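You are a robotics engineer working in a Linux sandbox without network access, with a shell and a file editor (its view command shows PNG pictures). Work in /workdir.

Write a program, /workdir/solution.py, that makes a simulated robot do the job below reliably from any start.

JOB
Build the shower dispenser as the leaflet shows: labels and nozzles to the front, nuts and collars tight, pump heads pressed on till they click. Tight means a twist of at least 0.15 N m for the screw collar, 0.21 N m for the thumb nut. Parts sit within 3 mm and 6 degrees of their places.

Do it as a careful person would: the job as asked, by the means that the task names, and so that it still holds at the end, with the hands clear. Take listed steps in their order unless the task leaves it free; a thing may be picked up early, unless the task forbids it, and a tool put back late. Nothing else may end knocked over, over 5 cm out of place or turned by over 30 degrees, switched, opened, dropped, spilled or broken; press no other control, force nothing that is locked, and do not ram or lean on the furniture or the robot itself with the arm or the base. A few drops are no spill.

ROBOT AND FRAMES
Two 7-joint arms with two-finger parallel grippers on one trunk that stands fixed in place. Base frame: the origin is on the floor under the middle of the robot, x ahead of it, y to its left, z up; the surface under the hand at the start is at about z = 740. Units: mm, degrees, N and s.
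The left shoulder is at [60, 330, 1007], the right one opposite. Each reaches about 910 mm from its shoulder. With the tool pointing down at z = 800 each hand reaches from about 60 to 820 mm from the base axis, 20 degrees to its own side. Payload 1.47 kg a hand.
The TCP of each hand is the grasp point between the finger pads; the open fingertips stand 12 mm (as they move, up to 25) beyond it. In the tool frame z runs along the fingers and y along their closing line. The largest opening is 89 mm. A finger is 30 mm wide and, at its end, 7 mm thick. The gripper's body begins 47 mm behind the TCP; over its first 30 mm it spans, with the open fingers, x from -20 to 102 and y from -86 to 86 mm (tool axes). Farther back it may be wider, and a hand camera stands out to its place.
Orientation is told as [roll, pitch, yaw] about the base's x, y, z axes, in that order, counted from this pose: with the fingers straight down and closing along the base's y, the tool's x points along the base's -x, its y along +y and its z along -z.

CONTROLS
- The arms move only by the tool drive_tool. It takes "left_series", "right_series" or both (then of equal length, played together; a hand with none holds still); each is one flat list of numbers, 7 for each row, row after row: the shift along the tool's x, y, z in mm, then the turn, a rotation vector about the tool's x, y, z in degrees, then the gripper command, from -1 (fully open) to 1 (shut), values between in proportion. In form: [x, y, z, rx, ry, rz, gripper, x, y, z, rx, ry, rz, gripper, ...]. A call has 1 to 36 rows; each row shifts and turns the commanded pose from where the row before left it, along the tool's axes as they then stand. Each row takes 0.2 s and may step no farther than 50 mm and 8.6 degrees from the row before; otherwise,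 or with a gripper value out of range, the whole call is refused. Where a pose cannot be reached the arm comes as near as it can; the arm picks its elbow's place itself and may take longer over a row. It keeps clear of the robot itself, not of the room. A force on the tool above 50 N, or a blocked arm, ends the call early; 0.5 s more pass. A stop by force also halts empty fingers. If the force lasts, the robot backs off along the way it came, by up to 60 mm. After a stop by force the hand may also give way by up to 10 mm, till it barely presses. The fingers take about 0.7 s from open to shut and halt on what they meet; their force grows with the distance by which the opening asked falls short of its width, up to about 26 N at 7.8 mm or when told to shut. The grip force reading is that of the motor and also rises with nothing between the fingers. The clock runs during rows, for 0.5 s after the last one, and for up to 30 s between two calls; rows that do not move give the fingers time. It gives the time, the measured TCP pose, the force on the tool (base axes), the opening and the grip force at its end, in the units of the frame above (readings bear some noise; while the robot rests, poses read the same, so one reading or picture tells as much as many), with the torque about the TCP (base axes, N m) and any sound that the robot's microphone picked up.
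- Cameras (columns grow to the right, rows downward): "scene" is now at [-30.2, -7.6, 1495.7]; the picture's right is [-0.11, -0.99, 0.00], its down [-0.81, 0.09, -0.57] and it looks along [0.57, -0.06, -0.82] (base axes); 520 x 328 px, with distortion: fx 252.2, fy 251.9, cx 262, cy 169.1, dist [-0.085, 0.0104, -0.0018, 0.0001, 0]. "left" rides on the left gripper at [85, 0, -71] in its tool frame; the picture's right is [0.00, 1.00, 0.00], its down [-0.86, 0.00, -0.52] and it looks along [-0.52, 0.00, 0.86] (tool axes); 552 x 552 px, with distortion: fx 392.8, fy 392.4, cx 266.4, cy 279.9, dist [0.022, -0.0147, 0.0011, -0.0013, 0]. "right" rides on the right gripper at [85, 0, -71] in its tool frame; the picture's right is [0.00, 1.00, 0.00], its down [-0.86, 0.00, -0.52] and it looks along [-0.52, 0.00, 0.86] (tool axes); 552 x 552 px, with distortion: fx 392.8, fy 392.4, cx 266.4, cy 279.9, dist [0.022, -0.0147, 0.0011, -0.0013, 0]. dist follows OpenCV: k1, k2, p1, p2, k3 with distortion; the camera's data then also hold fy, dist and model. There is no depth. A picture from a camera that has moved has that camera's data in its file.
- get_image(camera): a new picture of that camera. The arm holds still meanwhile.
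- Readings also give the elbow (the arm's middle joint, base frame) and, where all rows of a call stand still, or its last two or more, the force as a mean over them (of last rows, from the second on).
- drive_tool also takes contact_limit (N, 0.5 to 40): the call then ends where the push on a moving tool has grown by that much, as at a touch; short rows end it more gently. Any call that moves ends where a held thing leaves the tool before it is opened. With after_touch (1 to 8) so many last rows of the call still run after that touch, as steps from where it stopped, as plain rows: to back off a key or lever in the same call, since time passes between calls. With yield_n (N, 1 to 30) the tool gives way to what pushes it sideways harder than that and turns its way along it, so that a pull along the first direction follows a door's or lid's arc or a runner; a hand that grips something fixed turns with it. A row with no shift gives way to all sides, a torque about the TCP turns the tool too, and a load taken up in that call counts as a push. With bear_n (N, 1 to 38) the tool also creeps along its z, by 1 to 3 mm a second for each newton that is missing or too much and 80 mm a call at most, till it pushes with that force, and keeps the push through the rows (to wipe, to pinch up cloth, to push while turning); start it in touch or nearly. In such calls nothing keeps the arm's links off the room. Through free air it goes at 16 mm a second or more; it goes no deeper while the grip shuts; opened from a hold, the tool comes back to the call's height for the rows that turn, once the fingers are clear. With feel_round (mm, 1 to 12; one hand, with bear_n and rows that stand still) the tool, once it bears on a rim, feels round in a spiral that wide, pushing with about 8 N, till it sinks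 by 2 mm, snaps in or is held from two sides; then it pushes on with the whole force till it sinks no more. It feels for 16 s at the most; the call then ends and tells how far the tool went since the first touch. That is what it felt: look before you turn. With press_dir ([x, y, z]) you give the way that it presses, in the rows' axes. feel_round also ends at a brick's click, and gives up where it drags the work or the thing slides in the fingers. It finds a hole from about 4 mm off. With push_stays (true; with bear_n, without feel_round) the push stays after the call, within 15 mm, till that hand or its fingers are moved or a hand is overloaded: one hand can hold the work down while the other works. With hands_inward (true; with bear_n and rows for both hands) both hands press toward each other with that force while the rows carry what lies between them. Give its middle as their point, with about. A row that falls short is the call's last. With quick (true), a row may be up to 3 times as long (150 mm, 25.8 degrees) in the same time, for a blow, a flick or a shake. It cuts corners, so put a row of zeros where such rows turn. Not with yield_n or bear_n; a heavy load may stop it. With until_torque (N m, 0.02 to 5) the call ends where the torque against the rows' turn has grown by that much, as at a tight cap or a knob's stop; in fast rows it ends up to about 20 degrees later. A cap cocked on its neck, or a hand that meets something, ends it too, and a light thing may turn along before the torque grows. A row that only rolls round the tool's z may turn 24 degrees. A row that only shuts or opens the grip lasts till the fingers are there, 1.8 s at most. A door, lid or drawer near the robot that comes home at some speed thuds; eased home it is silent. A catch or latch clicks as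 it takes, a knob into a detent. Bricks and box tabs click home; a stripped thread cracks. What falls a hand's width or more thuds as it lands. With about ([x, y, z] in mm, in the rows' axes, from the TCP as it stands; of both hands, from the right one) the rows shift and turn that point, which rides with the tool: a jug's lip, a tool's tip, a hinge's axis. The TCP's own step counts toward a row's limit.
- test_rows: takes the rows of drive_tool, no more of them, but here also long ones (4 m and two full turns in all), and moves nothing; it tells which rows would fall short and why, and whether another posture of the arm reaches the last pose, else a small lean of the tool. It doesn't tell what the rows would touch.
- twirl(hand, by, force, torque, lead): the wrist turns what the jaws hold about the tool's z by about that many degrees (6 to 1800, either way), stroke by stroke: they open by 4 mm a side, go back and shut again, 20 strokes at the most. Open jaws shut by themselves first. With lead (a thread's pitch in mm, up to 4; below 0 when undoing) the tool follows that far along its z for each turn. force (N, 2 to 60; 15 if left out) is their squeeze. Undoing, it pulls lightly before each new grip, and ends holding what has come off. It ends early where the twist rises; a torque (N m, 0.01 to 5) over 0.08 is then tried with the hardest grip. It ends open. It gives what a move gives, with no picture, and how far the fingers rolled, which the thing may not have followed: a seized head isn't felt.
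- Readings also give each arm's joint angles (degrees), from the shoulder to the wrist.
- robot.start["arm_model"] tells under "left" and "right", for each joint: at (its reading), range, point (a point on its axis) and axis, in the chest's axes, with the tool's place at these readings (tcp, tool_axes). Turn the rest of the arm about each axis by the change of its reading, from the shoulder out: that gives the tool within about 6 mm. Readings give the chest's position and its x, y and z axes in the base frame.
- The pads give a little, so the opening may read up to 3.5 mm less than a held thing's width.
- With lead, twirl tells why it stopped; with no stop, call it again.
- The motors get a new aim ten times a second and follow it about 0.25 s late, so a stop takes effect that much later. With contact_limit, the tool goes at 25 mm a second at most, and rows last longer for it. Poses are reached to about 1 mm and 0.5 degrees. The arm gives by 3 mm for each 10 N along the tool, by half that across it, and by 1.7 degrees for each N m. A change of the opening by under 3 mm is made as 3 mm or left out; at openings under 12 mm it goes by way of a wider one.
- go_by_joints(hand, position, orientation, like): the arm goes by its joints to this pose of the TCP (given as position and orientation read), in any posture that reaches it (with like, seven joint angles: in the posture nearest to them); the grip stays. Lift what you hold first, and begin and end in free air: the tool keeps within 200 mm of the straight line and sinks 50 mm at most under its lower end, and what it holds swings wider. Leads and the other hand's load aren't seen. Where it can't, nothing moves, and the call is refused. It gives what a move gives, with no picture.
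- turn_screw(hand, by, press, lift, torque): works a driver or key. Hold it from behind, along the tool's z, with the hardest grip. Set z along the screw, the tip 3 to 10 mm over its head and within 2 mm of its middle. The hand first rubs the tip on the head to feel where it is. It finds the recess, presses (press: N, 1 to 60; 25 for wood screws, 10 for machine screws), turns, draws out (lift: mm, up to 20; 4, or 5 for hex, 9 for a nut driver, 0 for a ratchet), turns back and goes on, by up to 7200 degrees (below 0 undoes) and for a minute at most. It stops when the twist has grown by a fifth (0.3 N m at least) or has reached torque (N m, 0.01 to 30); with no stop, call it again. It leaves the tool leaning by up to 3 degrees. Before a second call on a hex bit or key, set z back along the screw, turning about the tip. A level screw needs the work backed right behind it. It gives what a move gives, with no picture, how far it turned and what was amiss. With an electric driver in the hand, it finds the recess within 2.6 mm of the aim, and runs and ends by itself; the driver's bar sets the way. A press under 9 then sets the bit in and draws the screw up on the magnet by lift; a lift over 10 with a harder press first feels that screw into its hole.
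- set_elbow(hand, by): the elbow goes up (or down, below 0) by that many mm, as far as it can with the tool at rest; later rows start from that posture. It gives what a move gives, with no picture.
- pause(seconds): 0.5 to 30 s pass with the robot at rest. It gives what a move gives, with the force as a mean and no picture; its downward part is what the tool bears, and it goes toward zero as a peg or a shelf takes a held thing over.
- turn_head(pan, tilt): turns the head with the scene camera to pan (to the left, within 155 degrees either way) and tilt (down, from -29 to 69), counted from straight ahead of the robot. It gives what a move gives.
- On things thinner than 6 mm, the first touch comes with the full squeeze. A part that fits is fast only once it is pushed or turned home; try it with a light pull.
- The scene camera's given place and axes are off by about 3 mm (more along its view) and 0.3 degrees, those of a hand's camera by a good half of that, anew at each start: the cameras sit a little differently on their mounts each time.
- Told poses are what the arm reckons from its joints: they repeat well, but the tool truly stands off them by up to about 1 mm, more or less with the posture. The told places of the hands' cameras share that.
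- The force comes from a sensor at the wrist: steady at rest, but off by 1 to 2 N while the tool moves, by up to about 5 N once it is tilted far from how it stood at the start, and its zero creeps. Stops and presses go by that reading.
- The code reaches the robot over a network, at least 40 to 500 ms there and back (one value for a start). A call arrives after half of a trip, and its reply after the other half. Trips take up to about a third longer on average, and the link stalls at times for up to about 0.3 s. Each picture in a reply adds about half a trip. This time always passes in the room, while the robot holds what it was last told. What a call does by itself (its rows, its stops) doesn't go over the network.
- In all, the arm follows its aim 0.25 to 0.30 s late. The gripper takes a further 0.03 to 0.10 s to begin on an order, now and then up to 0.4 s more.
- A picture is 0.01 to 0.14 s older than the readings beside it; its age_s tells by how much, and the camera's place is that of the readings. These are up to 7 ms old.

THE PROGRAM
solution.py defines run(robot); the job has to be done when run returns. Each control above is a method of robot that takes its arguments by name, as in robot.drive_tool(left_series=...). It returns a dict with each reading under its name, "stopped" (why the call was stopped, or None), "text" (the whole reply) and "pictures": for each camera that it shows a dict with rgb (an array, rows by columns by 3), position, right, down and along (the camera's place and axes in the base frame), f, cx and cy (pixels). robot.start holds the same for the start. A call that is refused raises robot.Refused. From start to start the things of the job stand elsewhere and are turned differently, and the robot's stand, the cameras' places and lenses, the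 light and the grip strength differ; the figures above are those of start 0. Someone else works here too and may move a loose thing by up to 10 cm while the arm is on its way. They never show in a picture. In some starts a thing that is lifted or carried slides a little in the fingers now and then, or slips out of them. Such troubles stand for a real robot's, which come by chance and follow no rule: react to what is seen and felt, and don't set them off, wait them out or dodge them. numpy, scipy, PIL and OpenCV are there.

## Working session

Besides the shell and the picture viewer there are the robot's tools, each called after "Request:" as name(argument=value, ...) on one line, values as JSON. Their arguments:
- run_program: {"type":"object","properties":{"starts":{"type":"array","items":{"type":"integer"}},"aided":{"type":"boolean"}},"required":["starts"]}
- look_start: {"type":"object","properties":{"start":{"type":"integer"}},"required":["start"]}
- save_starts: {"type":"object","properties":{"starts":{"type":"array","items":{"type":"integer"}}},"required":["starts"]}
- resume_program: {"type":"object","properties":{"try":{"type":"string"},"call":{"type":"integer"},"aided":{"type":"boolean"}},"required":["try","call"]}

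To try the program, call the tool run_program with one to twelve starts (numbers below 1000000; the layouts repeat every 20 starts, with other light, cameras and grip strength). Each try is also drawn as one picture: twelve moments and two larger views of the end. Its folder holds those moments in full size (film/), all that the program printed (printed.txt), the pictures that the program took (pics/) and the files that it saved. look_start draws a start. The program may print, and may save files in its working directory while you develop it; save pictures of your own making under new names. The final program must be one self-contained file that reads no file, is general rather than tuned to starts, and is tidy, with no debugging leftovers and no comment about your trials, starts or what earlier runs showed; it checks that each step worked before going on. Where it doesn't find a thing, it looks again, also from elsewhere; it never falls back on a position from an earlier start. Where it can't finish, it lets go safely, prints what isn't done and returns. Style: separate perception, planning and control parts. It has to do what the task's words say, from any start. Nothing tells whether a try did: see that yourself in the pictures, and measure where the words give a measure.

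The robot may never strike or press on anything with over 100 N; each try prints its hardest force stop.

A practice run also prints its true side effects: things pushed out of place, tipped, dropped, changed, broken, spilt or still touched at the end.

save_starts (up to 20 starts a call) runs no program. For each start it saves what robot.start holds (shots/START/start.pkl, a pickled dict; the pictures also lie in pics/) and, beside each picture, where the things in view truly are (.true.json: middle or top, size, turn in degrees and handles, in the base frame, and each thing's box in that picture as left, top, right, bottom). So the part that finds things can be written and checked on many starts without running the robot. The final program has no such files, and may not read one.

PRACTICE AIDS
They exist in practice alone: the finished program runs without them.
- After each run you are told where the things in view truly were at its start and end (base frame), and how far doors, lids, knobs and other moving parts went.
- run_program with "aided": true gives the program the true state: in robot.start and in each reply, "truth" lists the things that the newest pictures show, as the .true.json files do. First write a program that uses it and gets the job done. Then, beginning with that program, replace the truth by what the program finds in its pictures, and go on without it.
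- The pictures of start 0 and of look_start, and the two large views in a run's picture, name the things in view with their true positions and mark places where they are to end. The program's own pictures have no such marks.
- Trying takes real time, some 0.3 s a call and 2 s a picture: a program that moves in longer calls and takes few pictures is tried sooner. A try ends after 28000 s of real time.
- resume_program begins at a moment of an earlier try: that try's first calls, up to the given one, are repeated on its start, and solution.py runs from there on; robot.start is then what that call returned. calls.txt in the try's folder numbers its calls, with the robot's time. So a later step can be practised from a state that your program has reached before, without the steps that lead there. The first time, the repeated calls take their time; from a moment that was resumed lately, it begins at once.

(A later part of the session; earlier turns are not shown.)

```bash
cd /workdir && cat src/c_perception.py
```

```text
# ======================================================================================
# Perception
# ======================================================================================

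# Each tone's mean and spread of log red/green, log blue/green and log green, relative to the table.
TONES = {"table": ((0.0, -0.01, -0.1), (0.03, 0.04, 0.3)),
         "pale": ((-0.06, 0.13, 0.05), (0.035, 0.05, 0.3)),
         "dark": ((-0.06, 0.13, -1.0), (0.04, 0.06, 0.35)),
         "wood": ((0.17, -0.25, -0.35), (0.045, 0.08, 0.3)),
         "brass": ((0.18, -0.85, -0.45), (0.06, 0.22, 0.35)),
         "orange": ((0.40, -0.68, -0.55), (0.07, 0.2, 0.35)),
         "green": ((-0.38, -0.21, -0.55), (0.12, 0.08, 0.35)),
         "blue": ((-0.34, 0.47, -0.65), (0.11, 0.12, 0.35))}


class View:
    """One picture, its camera's pose, and what of the robot's own hand is in the way."""

    FINE = 64   # steps of the smoothed picture for each level of brightness

    def __init__(self, picture, pose=None):
        if pose is None:
            pose = frame(picture["position"])
            axes = np.array([picture["right"], picture["down"], picture["along"]]).T
            pose[:3, :3] = Rotation.from_matrix(axes).as_matrix()
        self.pose, self.eye = pose, pose[:3, 3]
        self.focal = np.array([picture["f"], picture.get("fy", picture["f"])])
        self.middle = np.array([picture["cx"], picture["cy"]])
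        self.dist = np.array(picture.get("dist", np.zeros(5)), float)
        self.smooth = cv2.GaussianBlur(np.asarray(picture["rgb"])[..., :3] * np.uint16(self.FINE), (0, 0), 0.7)
        self.tones = {}
        self.open = np.zeros(self.smooth.shape[:2], np.uint8)
        self.open[3:-3, 3:-3] = 1

    def without(self, pose, hulls):
        """The same view, with the pixels left out that show the hulls at that pose."""
        covered = np.zeros_like(self.open)
        for hull in hulls:
            corners = apply(pose, hull.corners)
            corners = corners[(corners - self.eye) @ self.pose[:3, 2] > 5]
            if len(corners) > 2:
                cv2.fillConvexPoly(covered, cv2.convexHull(self.project(corners).astype(np.int32)), 1)
        view = copy.copy(self)
        view.open = self.open & (1 - cv2.dilate(covered, np.ones((5, 5), np.uint8)))
        return view

    def project(self, points):
        local = (np.asarray(points) - self.eye) @ self.pose[:3, :3]
        depth = np.maximum(local[..., 2], 1.0)
        x, y = local[..., 0] / depth, local[..., 1] / depth
        k1, k2, p1, p2, k3 = self.dist
        r2 = np.minimum(x * x + y * y, 2.0)
        gain = 1 + r2 * (k1 + r2 * (k2 + r2 * k3))
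        near = (x * x + y * y < 2.0)
        bent = [x * gain + near * (2 * p1 * x * y + p2 * (r2 + 2 * x * x)),
                y * gain + near * (p1 * (r2 + 2 * y * y) + 2 * p2 * x * y)]
        return np.clip(np.stack(bent, -1) * self.focal + self.middle, -1e4, 1e4)

    @staticmethod
    def sample(image, pixels, how=cv2.INTER_LINEAR):
        """The image at pixels of any shape."""
        flat = pixels.reshape(-1, 2).astype(np.float32)
        padded = np.vstack([flat, np.zeros((256 - len(flat) % 256, 2), np.float32)])
        values = cv2.remap(image, padded.reshape(-1, 256, 2), None, how)
        return values.reshape(-1, *image.shape[2:])[:len(flat)].reshape(*pixels.shape[:-1], *image.shape[2:])

    def colours(self, pixels):
        return self.sample(self.smooth, pixels, cv2.INTER_CUBIC) / self.FINE

    def shows(self, points, others=(), pixels=None):
        """Which points are in the picture and hidden by none of the other things."""
        pixels = self.project(points) if pixels is None else pixels
        seen = self.sample(self.open, pixels, cv2.INTER_NEAREST) > 0
        index = np.flatnonzero(seen)
        u, v = pixels[index].T
        if not len(index):
            return seen
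        middle = points[index].mean(0)
        spread, way = norm(points[index] - middle, axis=1).max(), middle - self.eye
        for other in others:
            nearest = self.eye + way * np.clip((other.centre - self.eye) @ way / (way @ way), 0, 1)
            if norm(other.centre - nearest) > other.kind.radius + spread:
                continue
            back = inv(other.pose)
            for solid in other.kind.solids:
                outline = self.project(apply(other.pose, solid.corners))
                (left, top), (right, bottom) = outline.min(0) - 8, outline.max(0) + 8
                near = index[(u > left) & (u < right) & (v > top) & (v < bottom)]
                if len(near):
                    lifted = points[near] + 3 * unit(self.eye - points[near])
                    seen[near] &= ~solid.hides(apply(back, self.eye), apply(back, lifted), 0.8)
        return seen

    def classify(self, table):
        """Works out, for each pixel, how likely each tone is."""
        logs = np.log((self.smooth / np.float32(self.FINE) + 6) / (np.float32(table) + 6))
        colour = np.dstack([logs[..., 0] - logs[..., 1], logs[..., 2] - logs[..., 1], logs[..., 1]])
        odds = {}
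        for tone, (mean, spread) in TONES.items():
            away = (((colour - np.float32(mean)) / np.float32(spread)) ** 2).sum(2)
            odds[tone] = (1 + away / 8) ** -5.5 / np.float32(np.prod(spread) ** 0.5)
        total = sum(odds.values())
        odds["paper"] = total - odds["table"] - odds["wood"]
        self.tones = {tone: np.uint8(np.clip(255 * value / total, 0, 255)) for tone, value in odds.items()}


def table_colour(views):
    """The colour of the table in a camera's pictures: most of what they show of it is bare."""
    points = grid(np.arange(330, 700, 8), np.arange(-500, 500, 8), [TABLE])
    return np.median(np.vstack([view.colours(view.project(points[view.shows(points)])) for view in views]), 0)


def visible_edges(thing, view, others):
    """The edge rows of a thing, in its own frame, that the view should show."""
    eye, solids = apply(inv(thing.pose), view.eye), thing.kind.solids
    groups = [(solid.edges(eye), solid) for solid in solids]
    groups += [(rows[unit(eye - rows[:, :3]) @ normal > 0.25], None) for rows, normal in thing.kind.marks]
    kept = []
    for rows, owner in groups:
        points = rows[:, :3] + (0 if owner else 3) * unit(eye - rows[:, :3])
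        for solid in solids:
            if solid is not owner:
                seen = ~solid.hides(eye, points, 0.1)
                rows, points = rows[seen], points[seen]
        kept.append(rows)
    rows = np.vstack(kept)
    return rows[view.shows(apply(thing.pose, rows[:, :3]), others)] if len(rows) else rows


def find_edges(view, rows, reach):
    """Looks across each edge row for the picture's edge. Gives pixels, normals and strengths."""
    pixels = view.project(rows[:, :3])
    along = unit(view.project(rows[:, :3] + 0.2 * rows[:, 3:6]) - pixels)
    across = np.c_[along[:, 1], -along[:, 0]]
    outward = view.project(rows[:, :3] + 0.2 * rows[:, 6:9]) - pixels
    across *= np.where((across * outward).sum(1) < 0, -1, 1)[:, None]
    steps = np.arange(-reach - 1, reach + 1.01, 0.5)
    path = pixels[:, None] + steps[None, :, None] * across[:, None]
    profile = sum(view.colours(path + k * along[:, None]) for k in (-1, 0, 1)) / 3
    change, steps = profile[:, 2:] - profile[:, :-2], steps[1:-1]
    slope = np.where(rows[:, 9:] == 0, norm(change, axis=2) / 1.7, change.mean(2) * rows[:, 9:])
    is_peak = (slope[:, 1:-1] >= slope[:, :-2]) & (slope[:, 1:-1] > slope[:, 2:])
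    merit = np.where(is_peak, slope[:, 1:-1] * np.exp(-0.5 * (steps[1:-1] / reach) ** 2), 0)
    best, each = merit.argmax(1) + 1, np.arange(len(rows))
    before, peak, after = (slope[each, best + k] for k in (-1, 0, 1))
    offset = steps[best] + 0.25 * (before - after) / np.minimum(before - 2 * peak + after, -1e-6)
    found = merit.max(1) > 0.8
    return pixels + np.where(found, offset, 0)[:, None] * across, across, np.where(found, peak, 0)


@dataclass
class Fit:
    pose: np.ndarray
    support: float      # the share of the expected edges that the pictures show
    count: int          # how many edge points were looked for
    middle: np.ndarray  # their mean


def fit_pose(pose, views, edges_in, spread, reaches, pivot=(0, 0, 0), axes=None):
    """Shifts and turns a pose, within the spread, till its edges lie on those in the pictures.

    edges_in(pose, view) gives the edge rows. The spread is (x, y, z, rx, ry, rz), along the axes given.
    """
    spread = np.array(spread, float)
    free = np.flatnonzero(spread > 0)
    about = frame(apply(pose, pivot))
    about[:3, :3] = np.eye(3) if axes is None else axes[:3, :3]
    local = inv(about) @ pose

    def posed(values):
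        change = np.zeros(6)
        change[free] = values
        return about @ frame(change[:3], change[3:]) @ local

    values, prior = np.zeros(len(free)), np.diag(spread[free] ** -2.0)
    for reach in reaches:
        here = posed(values)
        seen = [(view, edges_in(here, view)) for view in views]
        seen = [(view, rows, *find_edges(view, moved_edges(here, rows), reach)) for view, rows in seen if len(rows)]
        if not seen:
            return Fit(here, 0.0, 0, about[:3, 3])

        def misses(trial):
            return np.concatenate([((view.project(apply(trial, rows[:, :3])) - pixels) * across).sum(1)
                                   for view, rows, pixels, across, _ in seen])

        miss, strength = misses(here), np.concatenate([item[4] for item in seen])
        slopes = np.stack([(misses(posed(values + 0.01 * e)) - miss) / 0.01 for e in np.eye(len(free))], 1)
        step = np.zeros(len(free))
        for share in (0.6, 0.4, 0.3, 0.2, 0.2):
            weight = np.minimum(strength / 5, 1) / (1 + ((miss + slopes @ step) / (reach * share)) ** 2) ** 2
            step = -np.linalg.solve((slopes.T * weight) @ slopes + prior, (slopes.T * weight) @ miss + prior @ values)
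        values, miss = values + step, miss + slopes @ step
    middle = apply(posed(values), np.vstack([item[1][:, :3] for item in seen]).mean(0))
    return Fit(posed(values), float(np.mean((np.abs(miss) < 1.0) & (strength > 2))), len(miss), middle)


def weighed(before, fit, view, spread):
    """Weighs a fit against the place known before: a picture tells direction well, and distance poorly."""
    ray, known = unit(fit.middle - view.eye), np.diag(np.square(spread))
    shift = fit.middle - apply(before @ inv(fit.pose), fit.middle)
    taken = known @ np.linalg.solve(known + 0.1 ** 2 * np.eye(3) + 1.5 ** 2 * np.outer(ray, ray), shift)
    return frame(taken - shift) @ fit.pose


def kept_level(before, fit, view):
    """The fitted pose of a thing whose height is known."""
    pose = weighed(before, fit, view, (20, 20, 0.5))
    return raised(pose, before[2, 3] - pose[2, 3])


def fit_thing(thing, views, others, spread, reaches=(8, 5, 3, 2, 2), axes=None):
    others = [other for other in others if other is not thing]
    views = [view for view in views if view.shows(apply(thing.pose, thing.kind.skin[::11])).any()]
    return fit_pose(thing.pose, views, lambda pose, view: visible_edges(Thing(thing.kind, pose), view, others),
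                    spread, reaches, thing.kind.centre, axes)


def fit_closely(thing, views, others, spread, axes=None, around=2.5):
    """Fits a thing to close pictures from several beginnings, as its edges may be taken for each other."""
    turn = np.eye(3) if axes is None else axes[:3, :3]
    fits = [fit_thing(thing, views, others, spread, (16, 10, 6, 4, 3, 2), axes)]
    for shift in [np.zeros(3), *np.diag(np.minimum(spread[:3], around)), *-np.diag(np.minimum(spread[:3], around))]:
        if not 0 < norm(shift) <= 1:
            begin = Thing(thing.kind, frame(turn @ shift) @ thing.pose)
            fits.append(fit_thing(begin, views, others, spread, (6, 4, 3, 2, 2), axes))
    return max(fits, key=lambda fit: fit.support)


def fit_together(things, views, others, spread):
    """Fits things that are joined as one body, and moves them all."""
    local = [inv(things[0].pose) @ thing.pose for thing in things]

    def edges_in(pose, view):
        posed = [Thing(thing.kind, pose @ place) for thing, place in zip(things, local)]
        return np.vstack([moved_edges(place, visible_edges(one, view, [o for o in posed if o is not one] + others))
                          for one, place in zip(posed, local)])

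    fit = fit_pose(things[0].pose, views, edges_in, spread, (7, 4, 3, 2))
    pose = kept_level(things[0].pose, fit, views[-1])
    for thing, place in zip(things, local):
        thing.pose = pose @ place
    return fit


def fit_gripped(thing, grasp, view, tool, others, turning):
    """Where a thing is once the fingers have shut on it, and have drawn it straight between them."""
    planned = thing.pose @ grasp.hold
    middle = planned[:3, 3]
    turn = np.degrees(np.cross(planned[:3, 1], tool[:3, 1]))
    shift = tool[:3, 1] * ((tool[:3, 3] - middle) @ tool[:3, 1])
    drawn = Thing(thing.kind, frame(middle + shift, turn) @ frame(-middle) @ thing.pose)
    level = frame(turn=(0, 0, heading(tool[:3, 1]) - 90))
    fit = fit_thing(drawn, [view], others, (1, 0.2, 1, 0, 0, turning), (6, 4, 3, 2, 2), level)
    trace(f"gripped {fit.support:.2f}", change(drawn.pose, fit.pose)[:3], change(drawn.pose, kept_level(drawn.pose, fit, view), level))  #DEV
    return kept_level(drawn.pose, fit, view)


def fit_held(thing, view, tool, others):
    """Where a held thing is: it may have slid down between the pads, or turned between them."""
    slid = fit_closely(thing, [view], others, (5, 0.3, 5, 0, 0, 0.5), tool, 5)
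    turned = fit_closely(thing, [view], others, (5, 0.3, 5, 0.5, 6, 2), tool, 5)
    trace(f"held {slid.support:.2f} {turned.support:.2f} {slid.count}", change(thing.pose, slid.pose), change(thing.pose, weighed(thing.pose, slid, view, (0.3, 0.3, 3)))[:3], change(thing.pose, turned.pose, tool)[3:])  #DEV
    if turned.support > slid.support + 0.12 and gap_between(turned.pose, thing.pose)[1] > 2.5:
        return turned
    return replace(slid, pose=weighed(thing.pose, slid, view, (0.3, 0.3, 3)))


def camera_mount(pictures):
    """Where a hand's camera really sits on its tool, from the open fingers in its pictures."""
    rows = finger_edges()
    fit = fit_pose(np.eye(4), [View(picture, CAMERA_MOUNT) for picture in pictures], lambda pose, view: rows,
                   np.array((2, 2, 2, 0.15, 0.15, 0.15)) / np.sqrt(len(pictures)), (20, 20, 10, 5, 3, 2))
    return inv(fit.pose) @ CAMERA_MOUNT


def colour_match(thing, views, others):
    """How well the pictures show the thing's tones where its surface should be, from 0 to 1."""
    total = weight = 0.0
    for solid in thing.kind.solids:
        if solid.tone != thing.kind.tone:
            continue
        normals = solid.normals @ thing.pose[:3, :3].T
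        points = apply(thing.pose, solid.skin)
        stride = len(points) // 1500 + 1
        points, normals = points[::stride], normals[::stride]
        inner = points + unit(apply(thing.pose, (solid.low + solid.high) / 2) - points)
        for view in views:
            facing = (unit(view.eye - points) * normals).sum(1)
            seen = (facing > 0.3) & view.shows(points, [other for other in others if other is not thing])
            share = facing[seen] * stride / norm(view.eye - thing.centre) ** 2
            total += share @ view.sample(view.tones[solid.tone], view.project(inner[seen])) / 255
            weight += share.sum()
    return total / weight if weight else 0.0


def colour_spill(thing, views, others):
    """How much of the thing's tone the pictures show just outside its outline, from 0 to 1."""
    values = [np.zeros(1)]
    for view in views:
        rows = visible_edges(Thing(thing.kind, thing.pose), view, [o for o in others if o is not thing])
        rows = moved_edges(thing.pose, rows)
        out = unit(np.cross(rows[:, 3:6], rows[:, :3] - view.eye))
        beside = rows[:, :3] + 4 * out * np.sign((out * rows[:, 6:9]).sum(1))[:, None]
        beyond = beside + 2 * thing.kind.radius * unit(beside - view.eye)
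        clear = view.shows(beyond, [thing]) if len(rows) else []
        values.append(view.sample(view.tones[thing.kind.tone], view.project(beside[clear])) / 255)
    return np.concatenate(values).mean()


class Slice:
    """What the pictures show on a level plane: a map for each tone, seen from above."""

    CELL = 2.0

    def __init__(self, views, others, height, area):
        (x0, x1), (y0, y1) = area
        x, y = np.meshgrid(np.arange(x0, x1, self.CELL), np.arange(y0, y1, self.CELL), indexing="ij")
        self.points = np.dstack([x, y, np.full_like(x, TABLE + height)])
        flat, self.looks = self.points.reshape(-1, 3), []
        for view in views:
            pixels = view.project(flat)
            index = np.flatnonzero(view.shows(flat, others, pixels))
            share = norm(flat[index] - view.eye, axis=1) ** -3.0
            self.looks.append((view, np.int32(index), np.float32(pixels[index]), np.float32(share)))

    def tone(self, tone):
        """The tone's likelihood in each cell, and which cells were seen at all."""
        total, weight = np.zeros((2, self.points[..., 0].size))
        for view, index, pixels, share in self.looks:
            total[index] += share * view.sample(view.tones[tone], pixels) / 255
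            weight[index] += share
        shape = self.points.shape[:2]
        return np.float32(total / (weight + 1e-15)).reshape(shape), np.float32(weight > 0).reshape(shape)


def stencils(kind, pose, height):
    """The cells inside a resting thing at a height, and those of a band round it."""
    cells = int((kind.radius + 12) / Slice.CELL)
    x, y = np.mgrid[-cells:cells + 1, -cells:cells + 1] * Slice.CELL
    points = apply(inv(pose), np.c_[x.ravel(), y.ravel(), np.full(x.size, height)])
    away = np.min([solid.distance(points) for solid in kind.solids], 0).reshape(x.shape)
    return np.float32(away < 0.3), np.float32((away > 4) & (away < 11))


def likely_poses(kind, rest, levels, count, allowed):
    """The best few poses, by tone alone, of a kind that rests in a given way."""
    yaws = np.arange(-rest.turns / 2, rest.turns / 2 + 0.1, min(15.0, 600 / kind.radius))
    scores = np.zeros((len(yaws), *levels[0].points.shape[:2]), np.float32)
    for level, height in zip(levels, rest.heights):
        maps = level.tone(kind.tone)
        for sign, shape in zip((1, -1), stencils(kind, rest.pose, height)):
            for score, yaw in zip(scores, yaws):
                turn = cv2.getRotationMatrix2D((len(shape) // 2,) * 2, float(yaw), 1)
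                turned = cv2.warpAffine(shape, turn, shape.shape)
                total, cover = (cv2.filter2D(image, -1, turned, borderType=cv2.BORDER_CONSTANT) for image in maps)
                score += sign * total / np.maximum(cover, 0.7 * turned.sum()) / len(levels)
    places = levels[0].points - (0, 0, rest.heights[0])
    best, which, poses = scores.max(0) * allowed(places), scores.argmax(0), []
    while len(poses) < count and best.max() > 0.15:
        cell = np.unravel_index(best.argmax(), best.shape)
        poses.append(frame(places[cell], (0, 0, yaws[which[cell]])) @ rest.pose)
        best[norm(places - places[cell], axis=2) < 18] = 0
    return poses


def overlaps(thing, other):
    """Whether two things would take up the same room."""
    if norm(thing.centre - other.centre) > thing.kind.radius + other.kind.radius:
        return False
    points = apply(inv(other.pose) @ thing.pose, thing.kind.flesh)
    return sum((solid.distance(points) < 0).sum() for solid in other.kind.solids) > 3


def judged(thing, views, others, spread, reaches=(8, 5, 4, 3, 2, 2)):
    """Fits a guessed thing to the pictures. Gives its merit, from 0 to 1, and the fitted thing."""
    others = [other for other in others if other is not thing]
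    fit = fit_thing(thing, views, others, spread, reaches)
    fitted = Thing(thing.kind, fit.pose)
    colour = colour_match(fitted, views, others) * (1 - colour_spill(fitted, views, others))
    return fit.support * colour * min(fit.count / 40, 1), fitted


def ranked(guesses, views, others, spread):
    """The guessed things, fitted to the pictures, with their merits, the best first."""
    return sorted((judged(guess, views, others, spread) for guess in guesses), key=lambda entry: -entry[0])


def label_contrast(thing, views, others):
    """How much of the thing's tone is missing where its label should be; None if that is not seen."""
    label, best, contrast = thing.kind.label, 2.5e-4, None
    for view in views:
        way = view.eye - apply(thing.pose, label.printed.mean(0))
        facing = -unit(way) @ thing.pose[:3, 0]
        patches = [apply(thing.pose, points) for points in (label.printed, label.bare)]
        patches = [points[view.shows(points, others)] for points in patches]
        worth = facing / norm(way) * len(patches[0]) / len(label.printed)
        if facing > 0.15 and len(patches[0]) >= 15 and len(patches[1]) >= 7 and worth > best:
            inside, outside = (view.sample(view.tones[thing.kind.tone], view.project(p)).mean() for p in patches)
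            if outside > 130:
                best, contrast = worth, 1 - inside / outside
    return contrast


def find_label(thing, views, others):
    """Turns a thing's frame to its label, if that can be told. If not, gives the sides to look at."""
    kind, others = thing.kind, [other for other in others if other is not thing]
    poses = [thing.pose @ frame(kind.centre, np.multiply(kind.label.axis, turn)) @ frame(-kind.centre)
             for turn in (0, 90, 180, 270)]
    sides = [label_contrast(Thing(kind, pose), views, others) for pose in poses]
    trace("label", sides)  #DEV
    unseen = [pose for pose, side in zip(poses, sides) if side is None]
    contrasts = [side or 0.0 for side in sides]
    if max(contrasts) > kind.label.contrast:
        thing.pose, thing.front_known = poses[int(np.argmax(contrasts))], True
    elif len(unseen) == 1:
        thing.pose, thing.front_known = unseen[0], True
    return [] if thing.front_known else [-pose[:3, 0] for pose in unseen or poses]


class World:
    """The things on the table, as the pictures have shown them."""

    AREA = ((120, 1000), (-780, 780))
    ENOUGH = 0.2                    # the merit from which a thing counts as seen
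    LEVEL = (6, 6, 0, 0, 0, 8)      # the spread of a guess at a thing that rests on something level

    def __init__(self, views):
        self.things = []
        level = Slice(views, [], 0, self.AREA)
        bare = cv2.morphologyEx(np.uint8(level.tone("table")[0] > 0.75), cv2.MORPH_OPEN, np.ones((15, 15)))
        _, labels, stats, _ = cv2.connectedComponentsWithStats(bare)
        corners = level.points[labels == 1 + stats[1:, cv2.CC_STAT_AREA].argmax()]
        self.table = ConvexHull(corners[:, :2]).equations

    def of(self, kind):
        return [thing for thing in self.things if thing.kind is kind]

    def besides(self, *things):
        return [other for other in self.things if other not in things]

    def forget(self, thing):
        self.things = self.besides(thing)

    def inside_table(self, points):
        """How far the points are within the table's edges."""
        return -(points[..., :2] @ self.table[:, :2].T + self.table[:, 2]).max(-1)

    def is_free(self, places):
        """Which places are on the table or on the base, and taken by no known thing."""
        flat = places.reshape(-1, 3)
        free, borne = self.inside_table(flat) > 0, flat[:, 2] < TABLE + 1
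        for thing in (thing for thing in self.things if thing.kind is not BAR_REST):
            near = np.flatnonzero(norm((flat - thing.centre)[:, :2], axis=1) < thing.kind.radius + 6)
            for solid, height in itertools.product(thing.kind.solids, (-4, 4, 13)):
                away = solid.distance(apply(inv(thing.pose), flat[near] + (0, 0, height)))
                borne[near] |= (away < 0) & (height < 0)
                free[near] &= (away > 3) | (height < 0)
        return (free & borne).reshape(places.shape[:-1])

    def has_room_for(self, thing):
        return not any(overlaps(thing, other) for other in self.things
                       if other.kind not in (BAR_REST, BASE, HOLDERS.get(thing.kind, [None])[0]))

    def resting(self, kind, rests, count, views, area=AREA, floor=0.0):
        """Guesses, by tone alone, at things that lie in the open."""
        guesses = []
        for rest in rests:
            levels = [Slice(views, self.things, floor + height, area) for height in rest.heights]
            guesses += [Thing(kind, pose) for pose in likely_poses(kind, rest, levels, count, self.is_free)]
        return guesses

    def in_holder(self, kind):
        """Guesses at the things of a kind that stand in their stand or rack."""
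        holder_kind, height = HOLDERS.get(kind, (None, 0))
        return [Thing(kind, holder.pose @ frame((0, y, height)), True)
                for holder in self.of(holder_kind) for y in HOLDER_PLACES]

    def lying_anyhow(self, kind, views, around=None):
        """Guesses at a thing in any of its rests, on the table or on the base, anywhere or around a point."""
        floors = [(0.0, self.AREA)]
        floors += [(BASE_TOP, base.centre[:2, None] + (-190, 190)) for base in self.of(BASE) if kind.grasps]
        if around is not None:
            floors = [(floor, around[:2, None] + np.array([-1, 1]) * (kind.radius + 25)) for floor, _ in floors]
        return [guess for floor, area in floors
                for guess in self.resting(kind, kind.rests, 3 if around is None else 1, views, area, floor)]

    def search(self, kind, count, views):
        """Adds the things of a kind that stand as they were laid out, till so many are known."""
        if kind in HOLDERS:
            found = sorted(((colour_match(guess, views, self.things) - 0.1, guess) for guess in self.in_holder(kind)),
                           key=lambda entry: -entry[0])
        else:
            found = ranked(self.resting(kind, kind.rests[:1], count + 3, views), views, self.things, self.LEVEL)
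        for merit, thing in found:
            thing.merit = merit; DEBUG.append(thing)  #DEV
            if merit > self.ENOUGH and len(self.of(kind)) < count and self.has_room_for(thing):
                self.things.append(thing)

    def take_stock(self, views, scene):
        """Finds the things as they were laid out."""
        self.things = []
        for kind, count in STOCK.items():
            self.search(kind, count, views + [scene] * (kind is LEAFLET))
        for bar in self.of(BAR):
            self.things.append(Thing(BAR_REST, raised(bar.pose, TABLE - bar.pose[2, 3])))

    def still_shows(self, thing, views):
        """Whether the pictures show a thing where it was."""
        if colour_match(thing, views, self.things) < 0.3:
            return False
        merit, fitted = judged(thing, views, self.things, (2, 2, 0, 0, 0, 2), (4, 3, 2))
        trace("still", thing.kind.name, merit * 100) if merit < 0.3 else None  #DEV
        return merit > self.ENOUGH / 2 and gap_between(thing.pose, fitted.pose)[0] < 5

    def find_again(self, joined, views):
        """Looks for things that have been moved as one body, by the first of them."""
        first, others = joined[0], self.besides(*joined)
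        self.things = others
        guesses = self.resting(first.kind, first.kind.rests, 3, views) + [first]
        self.things = joined + others
        move = ranked(guesses, views, others, self.LEVEL)[0][1].pose @ inv(first.pose)
        for thing in joined:
            thing.pose = move @ thing.pose

    def identify(self, rough, special, views, far_views):
        """Tells from close pictures how a thing lies, and adds it. Tells whether it is there at all."""
        kind, guesses = rough.kind, list(special)
        for guess in self.lying_anyhow(kind, views + far_views, rough.centre):
            about = frame(guess.centre)
            guesses += [Thing(kind, about @ frame(turn=(0, 0, yaw)) @ inv(about) @ guess.pose) for yaw in (0, 180)]
        found = ranked(guesses, views, self.things, self.LEVEL)
        found += ranked([rough] + [thing for _, thing in found[:3]], views, self.things, (4, 4, 4, 8, 8, 8))
        propped = [0.0] * len(guesses) + [0.12] * (len(found) - len(guesses))
        trace("identify", kind.name, [(int(m * 100), int(t.lean), int(t.centre[2])) for m, t in found])  #DEV
        merit, thing = max(((merit - doubt, thing) for (merit, thing), doubt in zip(found, propped)
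                            if self.has_room_for(thing)), key=lambda entry: entry[0], default=(0, None))
        if merit > self.ENOUGH:
            thing.front_known = kind in HOLDERS and thing.lean < 20
            self.things.append(thing)
        return merit > self.ENOUGH
```

```bash
cd /workdir && cat src/d_planning.py src/e_control.py
```

```text
# ======================================================================================
# Planning
# ======================================================================================

HOVER = 50.0        # the hand looks at a thing from this far above its grasp
CEILING = 1100.0    # at this height the hand clears everything


def shoulder(hand):
    return np.array([60.0, SIDE[hand] * 330.0, 1007.0])


def parked(hand):
    return tool_frame((330, SIDE[hand] * 480, CEILING), yaw=SIDE[hand] * 70)


def wrist(hand, tool):
    """Where the wrist's middle joint is, seen from the shoulder."""
    back = tool[:3, 3] - 247 * tool[:3, 2] - shoulder(hand)
    return back - 76 * unit(back - (back @ tool[:3, 2]) * tool[:3, 2])


def wound_yaw(hand, tool):
    """The tool's yaw, counted within the turn that the wrist has, and how far it is from its stops."""
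    side, bearing = SIDE[hand], heading(tool[:3, 3] - 247 * tool[:3, 2] - shoulder(hand))
    wound = side * (heading(tool[:3, 1]) - 90 - bearing) % 360
    return bearing + side * wound, min(wound, 360 - wound)


def spare_reach(hand, tool):
    """How far the pose is within the arm's reach; below zero if it is not."""
    joint = wrist(hand, tool)
    return min(642 - norm(joint), (norm(joint[:2]) - 135) / 3, 3 * (wound_yaw(hand, tool)[1] - 12))


def sweep(hand, start, end, step=20.0, turn=10.0):
    """Poses along the straight way between two poses, turning the way that the wrist can."""
    yaws = [wound_yaw(hand, pose)[0] for pose in (start, end)]
    leans = [frame(turn=(0, 0, -yaw))[:3, :3] @ pose[:3, :3] for yaw, pose in zip(yaws, (start, end))]
    lean = Rotation.from_matrix(leans[1] @ leans[0].T).as_rotvec(degrees=True)
    way = end[:3, 3] - start[:3, 3]
    count = int(np.ceil(max(norm(way) / step, (abs(yaws[1] - yaws[0]) + norm(lean)) / turn, 1)))
    poses = []
    for share in np.arange(1, count + 1) / count:
        pose = frame(start[:3, 3] + share * way, (0, 0, np.interp(share, (0, 1), yaws))) @ frame(turn=share * lean)
        pose[:3, :3] = pose[:3, :3] @ leans[0]
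        poses.append(pose)
    return poses


def hand_hulls(opening, kind=None, hold=None):
    """The hand's bodies, with that of a held thing, in the tool's frame."""
    load = [Hull(apply(inv(hold), kind.corners))] if kind else []
    return finger_hulls(round(opening)) + BODY_HULLS + load


class Room:
    """The known things, as points to keep clear of."""

    FAR = 30.0

    def __init__(self, things):
        self.points = np.vstack([apply(thing.pose, thing.kind.skin) for thing in things] + [np.zeros((1, 3))])

    def gap(self, tool, hulls):
        """The least distance from the hulls to the things, up to FAR."""
        corners = apply(tool, np.vstack([hull.corners for hull in hulls]))
        points = self.points[self.points[:, 2] > corners[:, 2].min() - self.FAR]
        points = points[((points > corners.min(0) - self.FAR) & (points < corners.max(0) + self.FAR)).all(1)]
        points, gap = apply(inv(tool), points), self.FAR
        for hull in hulls:
            near = points[((points > hull.low - gap) & (points < hull.high + gap)).all(1)]
            gap = min(gap, hull.distance(near).min()) if len(near) else gap
            if gap < 0:
                break
        return gap

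    def gap_going_down(self, tool, hulls):
        """The least distance on the way straight down to a pose."""
        gap = self.FAR
        for height in (0, 12, 25, 40, 60, 85, 115):
            gap = min(gap, self.gap(raised(tool, height), hulls)) if gap > 0 else gap
        return gap

    def route(self, hand, start, end, hulls, margin=22.0):
        """The corners of the lowest clear way up, across and down; None if there is none."""
        def is_clear(pose):
            return spare_reach(hand, pose) > 0 and height_of(pose, hulls) > margin and self.gap(pose, hulls) > margin

        for level in np.arange(min(start[2, 3], end[2, 3]), CEILING + 30, 15):
            up, down = (raised(pose, max(level - pose[2, 3], 0)) for pose in (start, end))
            if not (is_clear(up) and is_clear(down)):
                continue
            straight = sweep(hand, up, down)
            middle = straight[(len(straight) - 1) // 2]
            for pull in (0, 100, 200):
                via = frame((-pull, 0, 0)) @ middle
                if all(is_clear(pose) for pose in sweep(hand, up, via) + sweep(hand, via, down)):
                    return [up, via, down, end]
        return None


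def height_of(tool, hulls):
    """How far the lowest corner of the hulls is above the table."""
    return min(apply(tool, hull.corners)[:, 2].min() for hull in hulls) - TABLE


@dataclass
class Stance:
    """A hand at a thing, about to take it or to let it go."""
    hand: str
    grasp: Grasp
    pose: np.ndarray    # the thing's
    opening: float
    cost: float

    @property
    def tool(self):
        return self.pose @ self.grasp.hold


def best_stance(room, hand, grasp, goals, lift, facing=None):
    """The best way, if any, for a hand to have a grasp on a thing at one of the goals (cost, pose)."""
    options = []
    for cost, pose in goals:
        tool = pose @ grasp.hold
        if abs(tool[2, 1]) > 0.3 or tool[2, 2] > 0:
            continue
        spare = min(spare_reach(hand, tool), spare_reach(hand, raised(tool, lift)))
        if spare > 0:
            yaw = heading(tool[:3, 1]) - 90
            askew = abs(wrapped(yaw - facing)) / 60 if facing is not None else abs(wrapped(yaw)) / 180
            options.append((cost + askew + 20 * abs(tool[2, 1]) + max(25 - spare, 0) / 8, pose))
    best = None
    for cost, pose in sorted(options, key=lambda option: option[0]):
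        if best and best.cost <= cost:
            break
        tool = pose @ grasp.hold
        if height_of(tool, finger_hulls(round(grasp.width))) < 0.7 or height_of(tool, BODY_HULLS) < 6:
            continue
        for play in (14, 9, 5):
            gap = min(room.gap_going_down(tool, finger_hulls(round(grasp.width + play))),
                      room.gap_going_down(tool, BODY_HULLS) - 3)
            total = cost + (14 - play) / 5 + max(5 - gap, 0)
            if gap > 0.3 and (not best or total < best.cost):
                best = Stance(hand, grasp, pose, grasp.width + play, total)
            if gap > 5:
                break
    return best


def equivalents(kind, pose):
    """The goals that are as good as a pose."""
    return [(0.0, pose @ alike) for alike in kind.alike]


def seatings(kind, pose, grasp):
    """The goals for fitting a thing with a grasp."""
    return equivalents(kind, pose) if grasp.firm else []


def landings(kind, rest, places, grasp):
    """The goals from which a thing so grasped can be let go, to come to rest at one of the places."""
    pose = min((rest.pose @ alike for alike in kind.alike),
               key=lambda pose: 5 * abs((pose @ grasp.hold)[2, 1]) + (pose @ grasp.hold)[2, 2])
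    closing, options = (pose @ grasp.hold)[:3, 1], []
    for lean in np.linspace(-rest.slack, rest.slack, 13) if abs(closing[2]) < 0.3 else []:
        leaning = frame(turn=lean * closing) @ pose
        leaning = raised(leaning, TABLE - apply(leaning, kind.corners)[:, 2].min())
        tool = leaning @ grasp.hold
        drop = max(1 - height_of(tool, finger_hulls(round(grasp.width))), 7 - height_of(tool, BODY_HULLS), 0)
        if drop < 10 and tool[2, 2] < 0:
            options.append((abs(lean) / 6 + drop / 2, raised(leaning, drop - TABLE)))
    if not options:
        return []
    cost, leaning = min(options, key=lambda option: option[0])
    return [(cost, place @ leaning) for place in places]


def transfers(room, thing, goals_for, lift, facing=None):
    """The ways to take a thing to one of the goals for its grasps, as pairs of stances, the best first."""
    waiting = []
    for grasp in thing.kind.grasps:
        while waiting and waiting[0][0] < grasp.cost + 3:
            yield waiting.pop(0)[1:]
        goals = goals_for(grasp)
        for hand in SIDE if goals else []:
            pick = best_stance(room, hand, grasp, equivalents(thing.kind, thing.pose), HOVER)
            place = pick and best_stance(room, hand, grasp, goals, lift, facing)
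            if place:
                far = norm(thing.pose[:2, 3] - shoulder(hand)[:2]) / 300
                waiting.append((grasp.cost + pick.cost + place.cost + far, pick, place))
        waiting.sort(key=lambda entry: entry[0])
    yield from (entry[1:] for entry in waiting)


@dataclass
class Plan:
    """How one hand takes a thing from where it is to somewhere else."""
    thing: Thing
    pick: Stance
    place: Stance
    lift: float         # the carry ends this far above the place
    approach: list
    carry: list

    @property
    def cost(self):
        return self.pick.grasp.cost + self.pick.cost + self.place.cost


def plans(things, thing, goals_for, lift, facing=None):
    """The ways, with their routes, to take a thing to one of the goals, the best first."""
    room = Room([other for other in things if other is not thing])
    for pick, place in itertools.islice(transfers(room, thing, goals_for, lift, facing), 40):
        hulls = hand_hulls(pick.grasp.width, thing.kind, pick.grasp.hold)
        carry = room.route(pick.hand, pick.tool, raised(place.tool, lift), hulls)
        approach = carry and Room(things).route(pick.hand, parked(pick.hand), raised(pick.tool, HOVER),
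                                                hand_hulls(pick.opening))
        if approach:
            yield Plan(thing, pick, place, lift, approach, carry)


def plans_to_seat(things, thing, seat, step):
    """The ways to take a thing to its seat."""
    goals_for = functools.partial(seatings, thing.kind, raised(seat, step.loose))
    return plans(things, thing, goals_for, step.entry - step.loose + 25, heading(seat[:3, 0]))


def is_handy(things, thing, seat, step):
    """Whether a thing can well be taken from where it is to its seat."""
    plan = next(plans_to_seat(things, thing, seat, step), None)
    return plan is not None and plan.cost < thing.kind.grasps[0].cost + (9 if thing.lean < 5 else 30)


def plans_to_relay(world, later, thing, seat, step):
    """Ways to put a thing down in the open, if possible so that it is handy once the later things stand."""
    kind, others = thing.kind, [other for other in later if other is not thing]
    spots = free_spots(world, world.things + later, thing)
    for choosy, rest, spot in itertools.product((True, False), kind.rests, spots):
        places = [frame(spot, (0, 0, yaw)) for yaw in range(0, 360, 45)] if rest.slack else []
        if choosy:
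            places = [place for place in places if is_handy(others, Thing(kind, place @ rest.pose), seat, step)]
        if places:
            yield from itertools.islice(plans(world.things, thing, functools.partial(landings, kind, rest, places), 25), 6)


def free_spots(world, things, thing, count=3):
    """Open places on the table, in good reach, to put a thing down for a new grasp."""
    spots = grid(np.arange(260, 640, 15), np.arange(-480, 481, 15), [TABLE])
    points = Room([other for other in things if other is not thing]).points
    room = world.inside_table(spots) + 10
    for height in (0, 30, 60):
        high = points[points[:, 2] > TABLE + height, :2]
        room = np.minimum(room, cKDTree(high).query(spots[:, :2])[0] - height) if len(high) else room
    room -= thing.kind.radius
    worth = np.minimum(room, 55) - norm(spots - (400, 0, TABLE), axis=1) / 20 - norm(spots - thing.centre, axis=1) / 40
    worth[room < 12] = -np.inf
    found = []
    while len(found) < count and np.isfinite(worth.max()):
        found.append(spots[worth.argmax()])
        worth[norm(spots - found[-1], axis=1) < 90] = -np.inf
    return found


def viewpoints(things, point, bearing, height, away=110.0):
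    """Hands with routes to look down at a point, with the camera about toward the bearing."""
    room, hulls = Room(things), hand_hulls(WIDEST)
    hands = sorted(SIDE, key=lambda hand: norm(point - shoulder(hand)))
    for turn, pitch, higher, hand in itertools.product((0, 25, -25, 50, -50), (0, 20, -20), (0, 50), hands):
        eye = point + apply(frame(turn=(0, 0, bearing + turn)), (away, 0, height + higher))
        tool = tool_frame(eye, 0, pitch, bearing + turn + 180) @ frame(-CAMERA_MOUNT[:3, 3])
        if spare_reach(hand, tool) > 0 and room.gap(tool, hulls) > 25:
            route = room.route(hand, parked(hand), tool, hulls)
            if route:
                yield hand, route


# ======================================================================================
# Control
# ======================================================================================

def row_steps(start, poses, step, turn=8.0):
    """The shifts and turns, along the tool's axes, that lead through the poses in small steps."""
    steps = []
    for pose in poses:
        change = inv(start) @ pose
        spin = turn_of(change)
        count = int(np.ceil(max(norm(change[:3, 3]) / step, norm(spin) / turn, 1) - 1e-6))
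        steps += [[*(change[:3, 3] @ frame(turn=spin * i / count)[:3, :3] / count), *(spin / count)]
                  for i in range(count)]
        start = pose
    return steps


class Arm:
    """One arm, with its gripper and its camera."""

    ELBOW_UP = [-29, -30, 0, 125, 0, 85, -139]

    def __init__(self, robot, hand):
        self.robot, self.hand = robot, hand
        self.mount, self.table_colour = CAMERA_MOUNT, None
        self.grip, self.heard, self.is_parked = -1.0, "", False
        self.note(robot.start)
        self.aim = self.tool

    def note(self, reply):
        """Takes the readings from a reply."""
        self.tool = tool_frame(reply[self.hand + "_position"], *reply[self.hand + "_orientation"])
        self.opening = reply[self.hand + "_gripper_width"]
        self.force = np.array(reply[self.hand + "_force"], float)
        self.heard += str(reply.get("heard") or "")
        return reply

    def series(self, steps):
        return {self.hand + "_series": [float(value) for step in steps for value in (*step, self.grip)]}

    def drive(self, poses, step=30.0, **options):
        """Moves through the poses. Tells whether a touch ended the move."""
        steps, self.is_parked = row_steps(self.aim, poses, step), False
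        for first in range(0, len(steps), 36):
            stopped = self.note(self.robot.drive_tool(**self.series(steps[first:first + 36]), **options))["stopped"]
            if stopped:
                self.aim = self.tool
                if "as much as was asked" not in stopped:
                    raise Trouble(f"the {self.hand} arm {stopped}")
                return True
        self.aim = poses[-1]
        return False

    def wound(self, start, corners, step, turn):
        return [pose for a, b in zip([start, *corners], corners) for pose in sweep(self.hand, a, b, step, turn)]

    def can_follow(self, corners):
        """Whether the robot itself finds every pose along the corners in reach."""
        steps = row_steps(self.aim, self.wound(self.aim, corners, 250, 60), 1000, 180)
        try:
            return "fall short" not in self.robot.test_rows(**self.series(steps[:36]))["text"]
        except self.robot.Refused:
            return False

    def travel(self, corners):
        """Goes through free air along a route."""
        self.drive(self.wound(self.aim, corners, 28, 8))
        self.pause()
        distance, angle = gap_between(self.tool, corners[-1])
        if distance > 8 or angle > 4:
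            raise Trouble(f"the {self.hand} arm ended {distance:.0f} mm and {angle:.0f} degrees short of its pose")

    def pause(self):
        self.note(self.robot.pause(seconds=0.5))

    def stop(self):
        """Takes where the tool is for its aim."""
        self.pause()
        self.aim = self.tool

    def settle(self, pose, within=0.5):
        """Makes a short move through free air, and corrects it by the readings."""
        for _ in range(4):
            distance, angle = gap_between(self.tool, pose)
            if distance < within and angle < 0.25:
                return
            self.aim = self.tool
            self.drive([pose], 12)

    def feel(self, pose, limit=4.0, step=1.5):
        """Moves slowly toward a pose. Tells whether it touched something."""
        return self.drive([pose], step, contact_limit=limit)

    def feel_round(self, force):
        """Bears down and feels round in a spiral. Tells whether the held thing has sunk into a hole."""
        down = (-self.tool[2, :3]).tolist()
        reply = self.robot.drive_tool(**self.series([[0] * 6] * 5), bear_n=force, feel_round=4, press_dir=down)
        self.note(reply)
        self.aim = self.tool
        trace("felt", reply["stopped"])  #DEV
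        return "it sank" in (reply["stopped"] or "")

    def back_off(self, height):
        self.drive([raised(self.aim, height)], 12)

    def open(self, opening=WIDEST):
        self.grip = max(1 - 2 * opening / WIDEST, -1.0)
        self.drive([self.aim] * 2)

    def shut(self):
        self.grip = 1.0
        self.drive([self.aim] * 3)

    def twirl(self, by, lead, torque):
        """Turns what is between the jaws. Gives why it stopped, if it did, and how far the fingers rolled."""
        reply = self.note(self.robot.twirl(hand=self.hand, by=by, force=15, torque=torque, lead=lead))
        self.aim, self.grip = self.tool, 1 - 2 * self.opening / WIDEST
        return reply["stopped"], abs(reply.get("fingers rolled", by))

    def park(self, corners):
        """Goes out of the way along a route, and takes up the posture with the elbow up."""
        self.drive(corners)
        self.open()
        home = parked(self.hand)
        try:
            self.note(self.robot.go_by_joints(hand=self.hand, position=home[:3, 3].tolist(),
                                              orientation=[0, 0, SIDE[self.hand] * 70], like=self.ELBOW_UP))
        except self.robot.Refused:
            self.pause()
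        self.aim, self.is_parked = self.tool, True

    def photo(self):
        """A picture from the arm at rest, with the tool's pose and the opening."""
        self.pause()
        return self.robot.get_image(camera=self.hand)["pictures"][self.hand], self.tool, self.opening

    def view_of(self, picture, tool, opening):
        return View(picture, tool @ self.mount).without(tool, finger_hulls(round(opening)))

    def look(self):
        view = self.view_of(*self.photo())
        view.classify(self.table_colour)
        return view

    def scan(self, places):
        """Takes pictures from above the places, given as (x, y, yaw) for the left hand."""
        side, photos = SIDE[self.hand], []
        for x, y, yaw in places:
            self.travel([tool_frame((x, side * y, CEILING - 20), yaw=side * yaw)])
            photos.append(self.photo())
        self.park(self.wound(self.aim, [parked(self.hand)], 28, 8))
        if self.table_colour is None:
            self.mount = camera_mount([photo[0] for photo in photos])
            self.table_colour = table_colour([self.view_of(*photo) for photo in photos])
        views = [self.view_of(*photo) for photo in photos]
        for view in views:
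            view.classify(self.table_colour)
        return views
```

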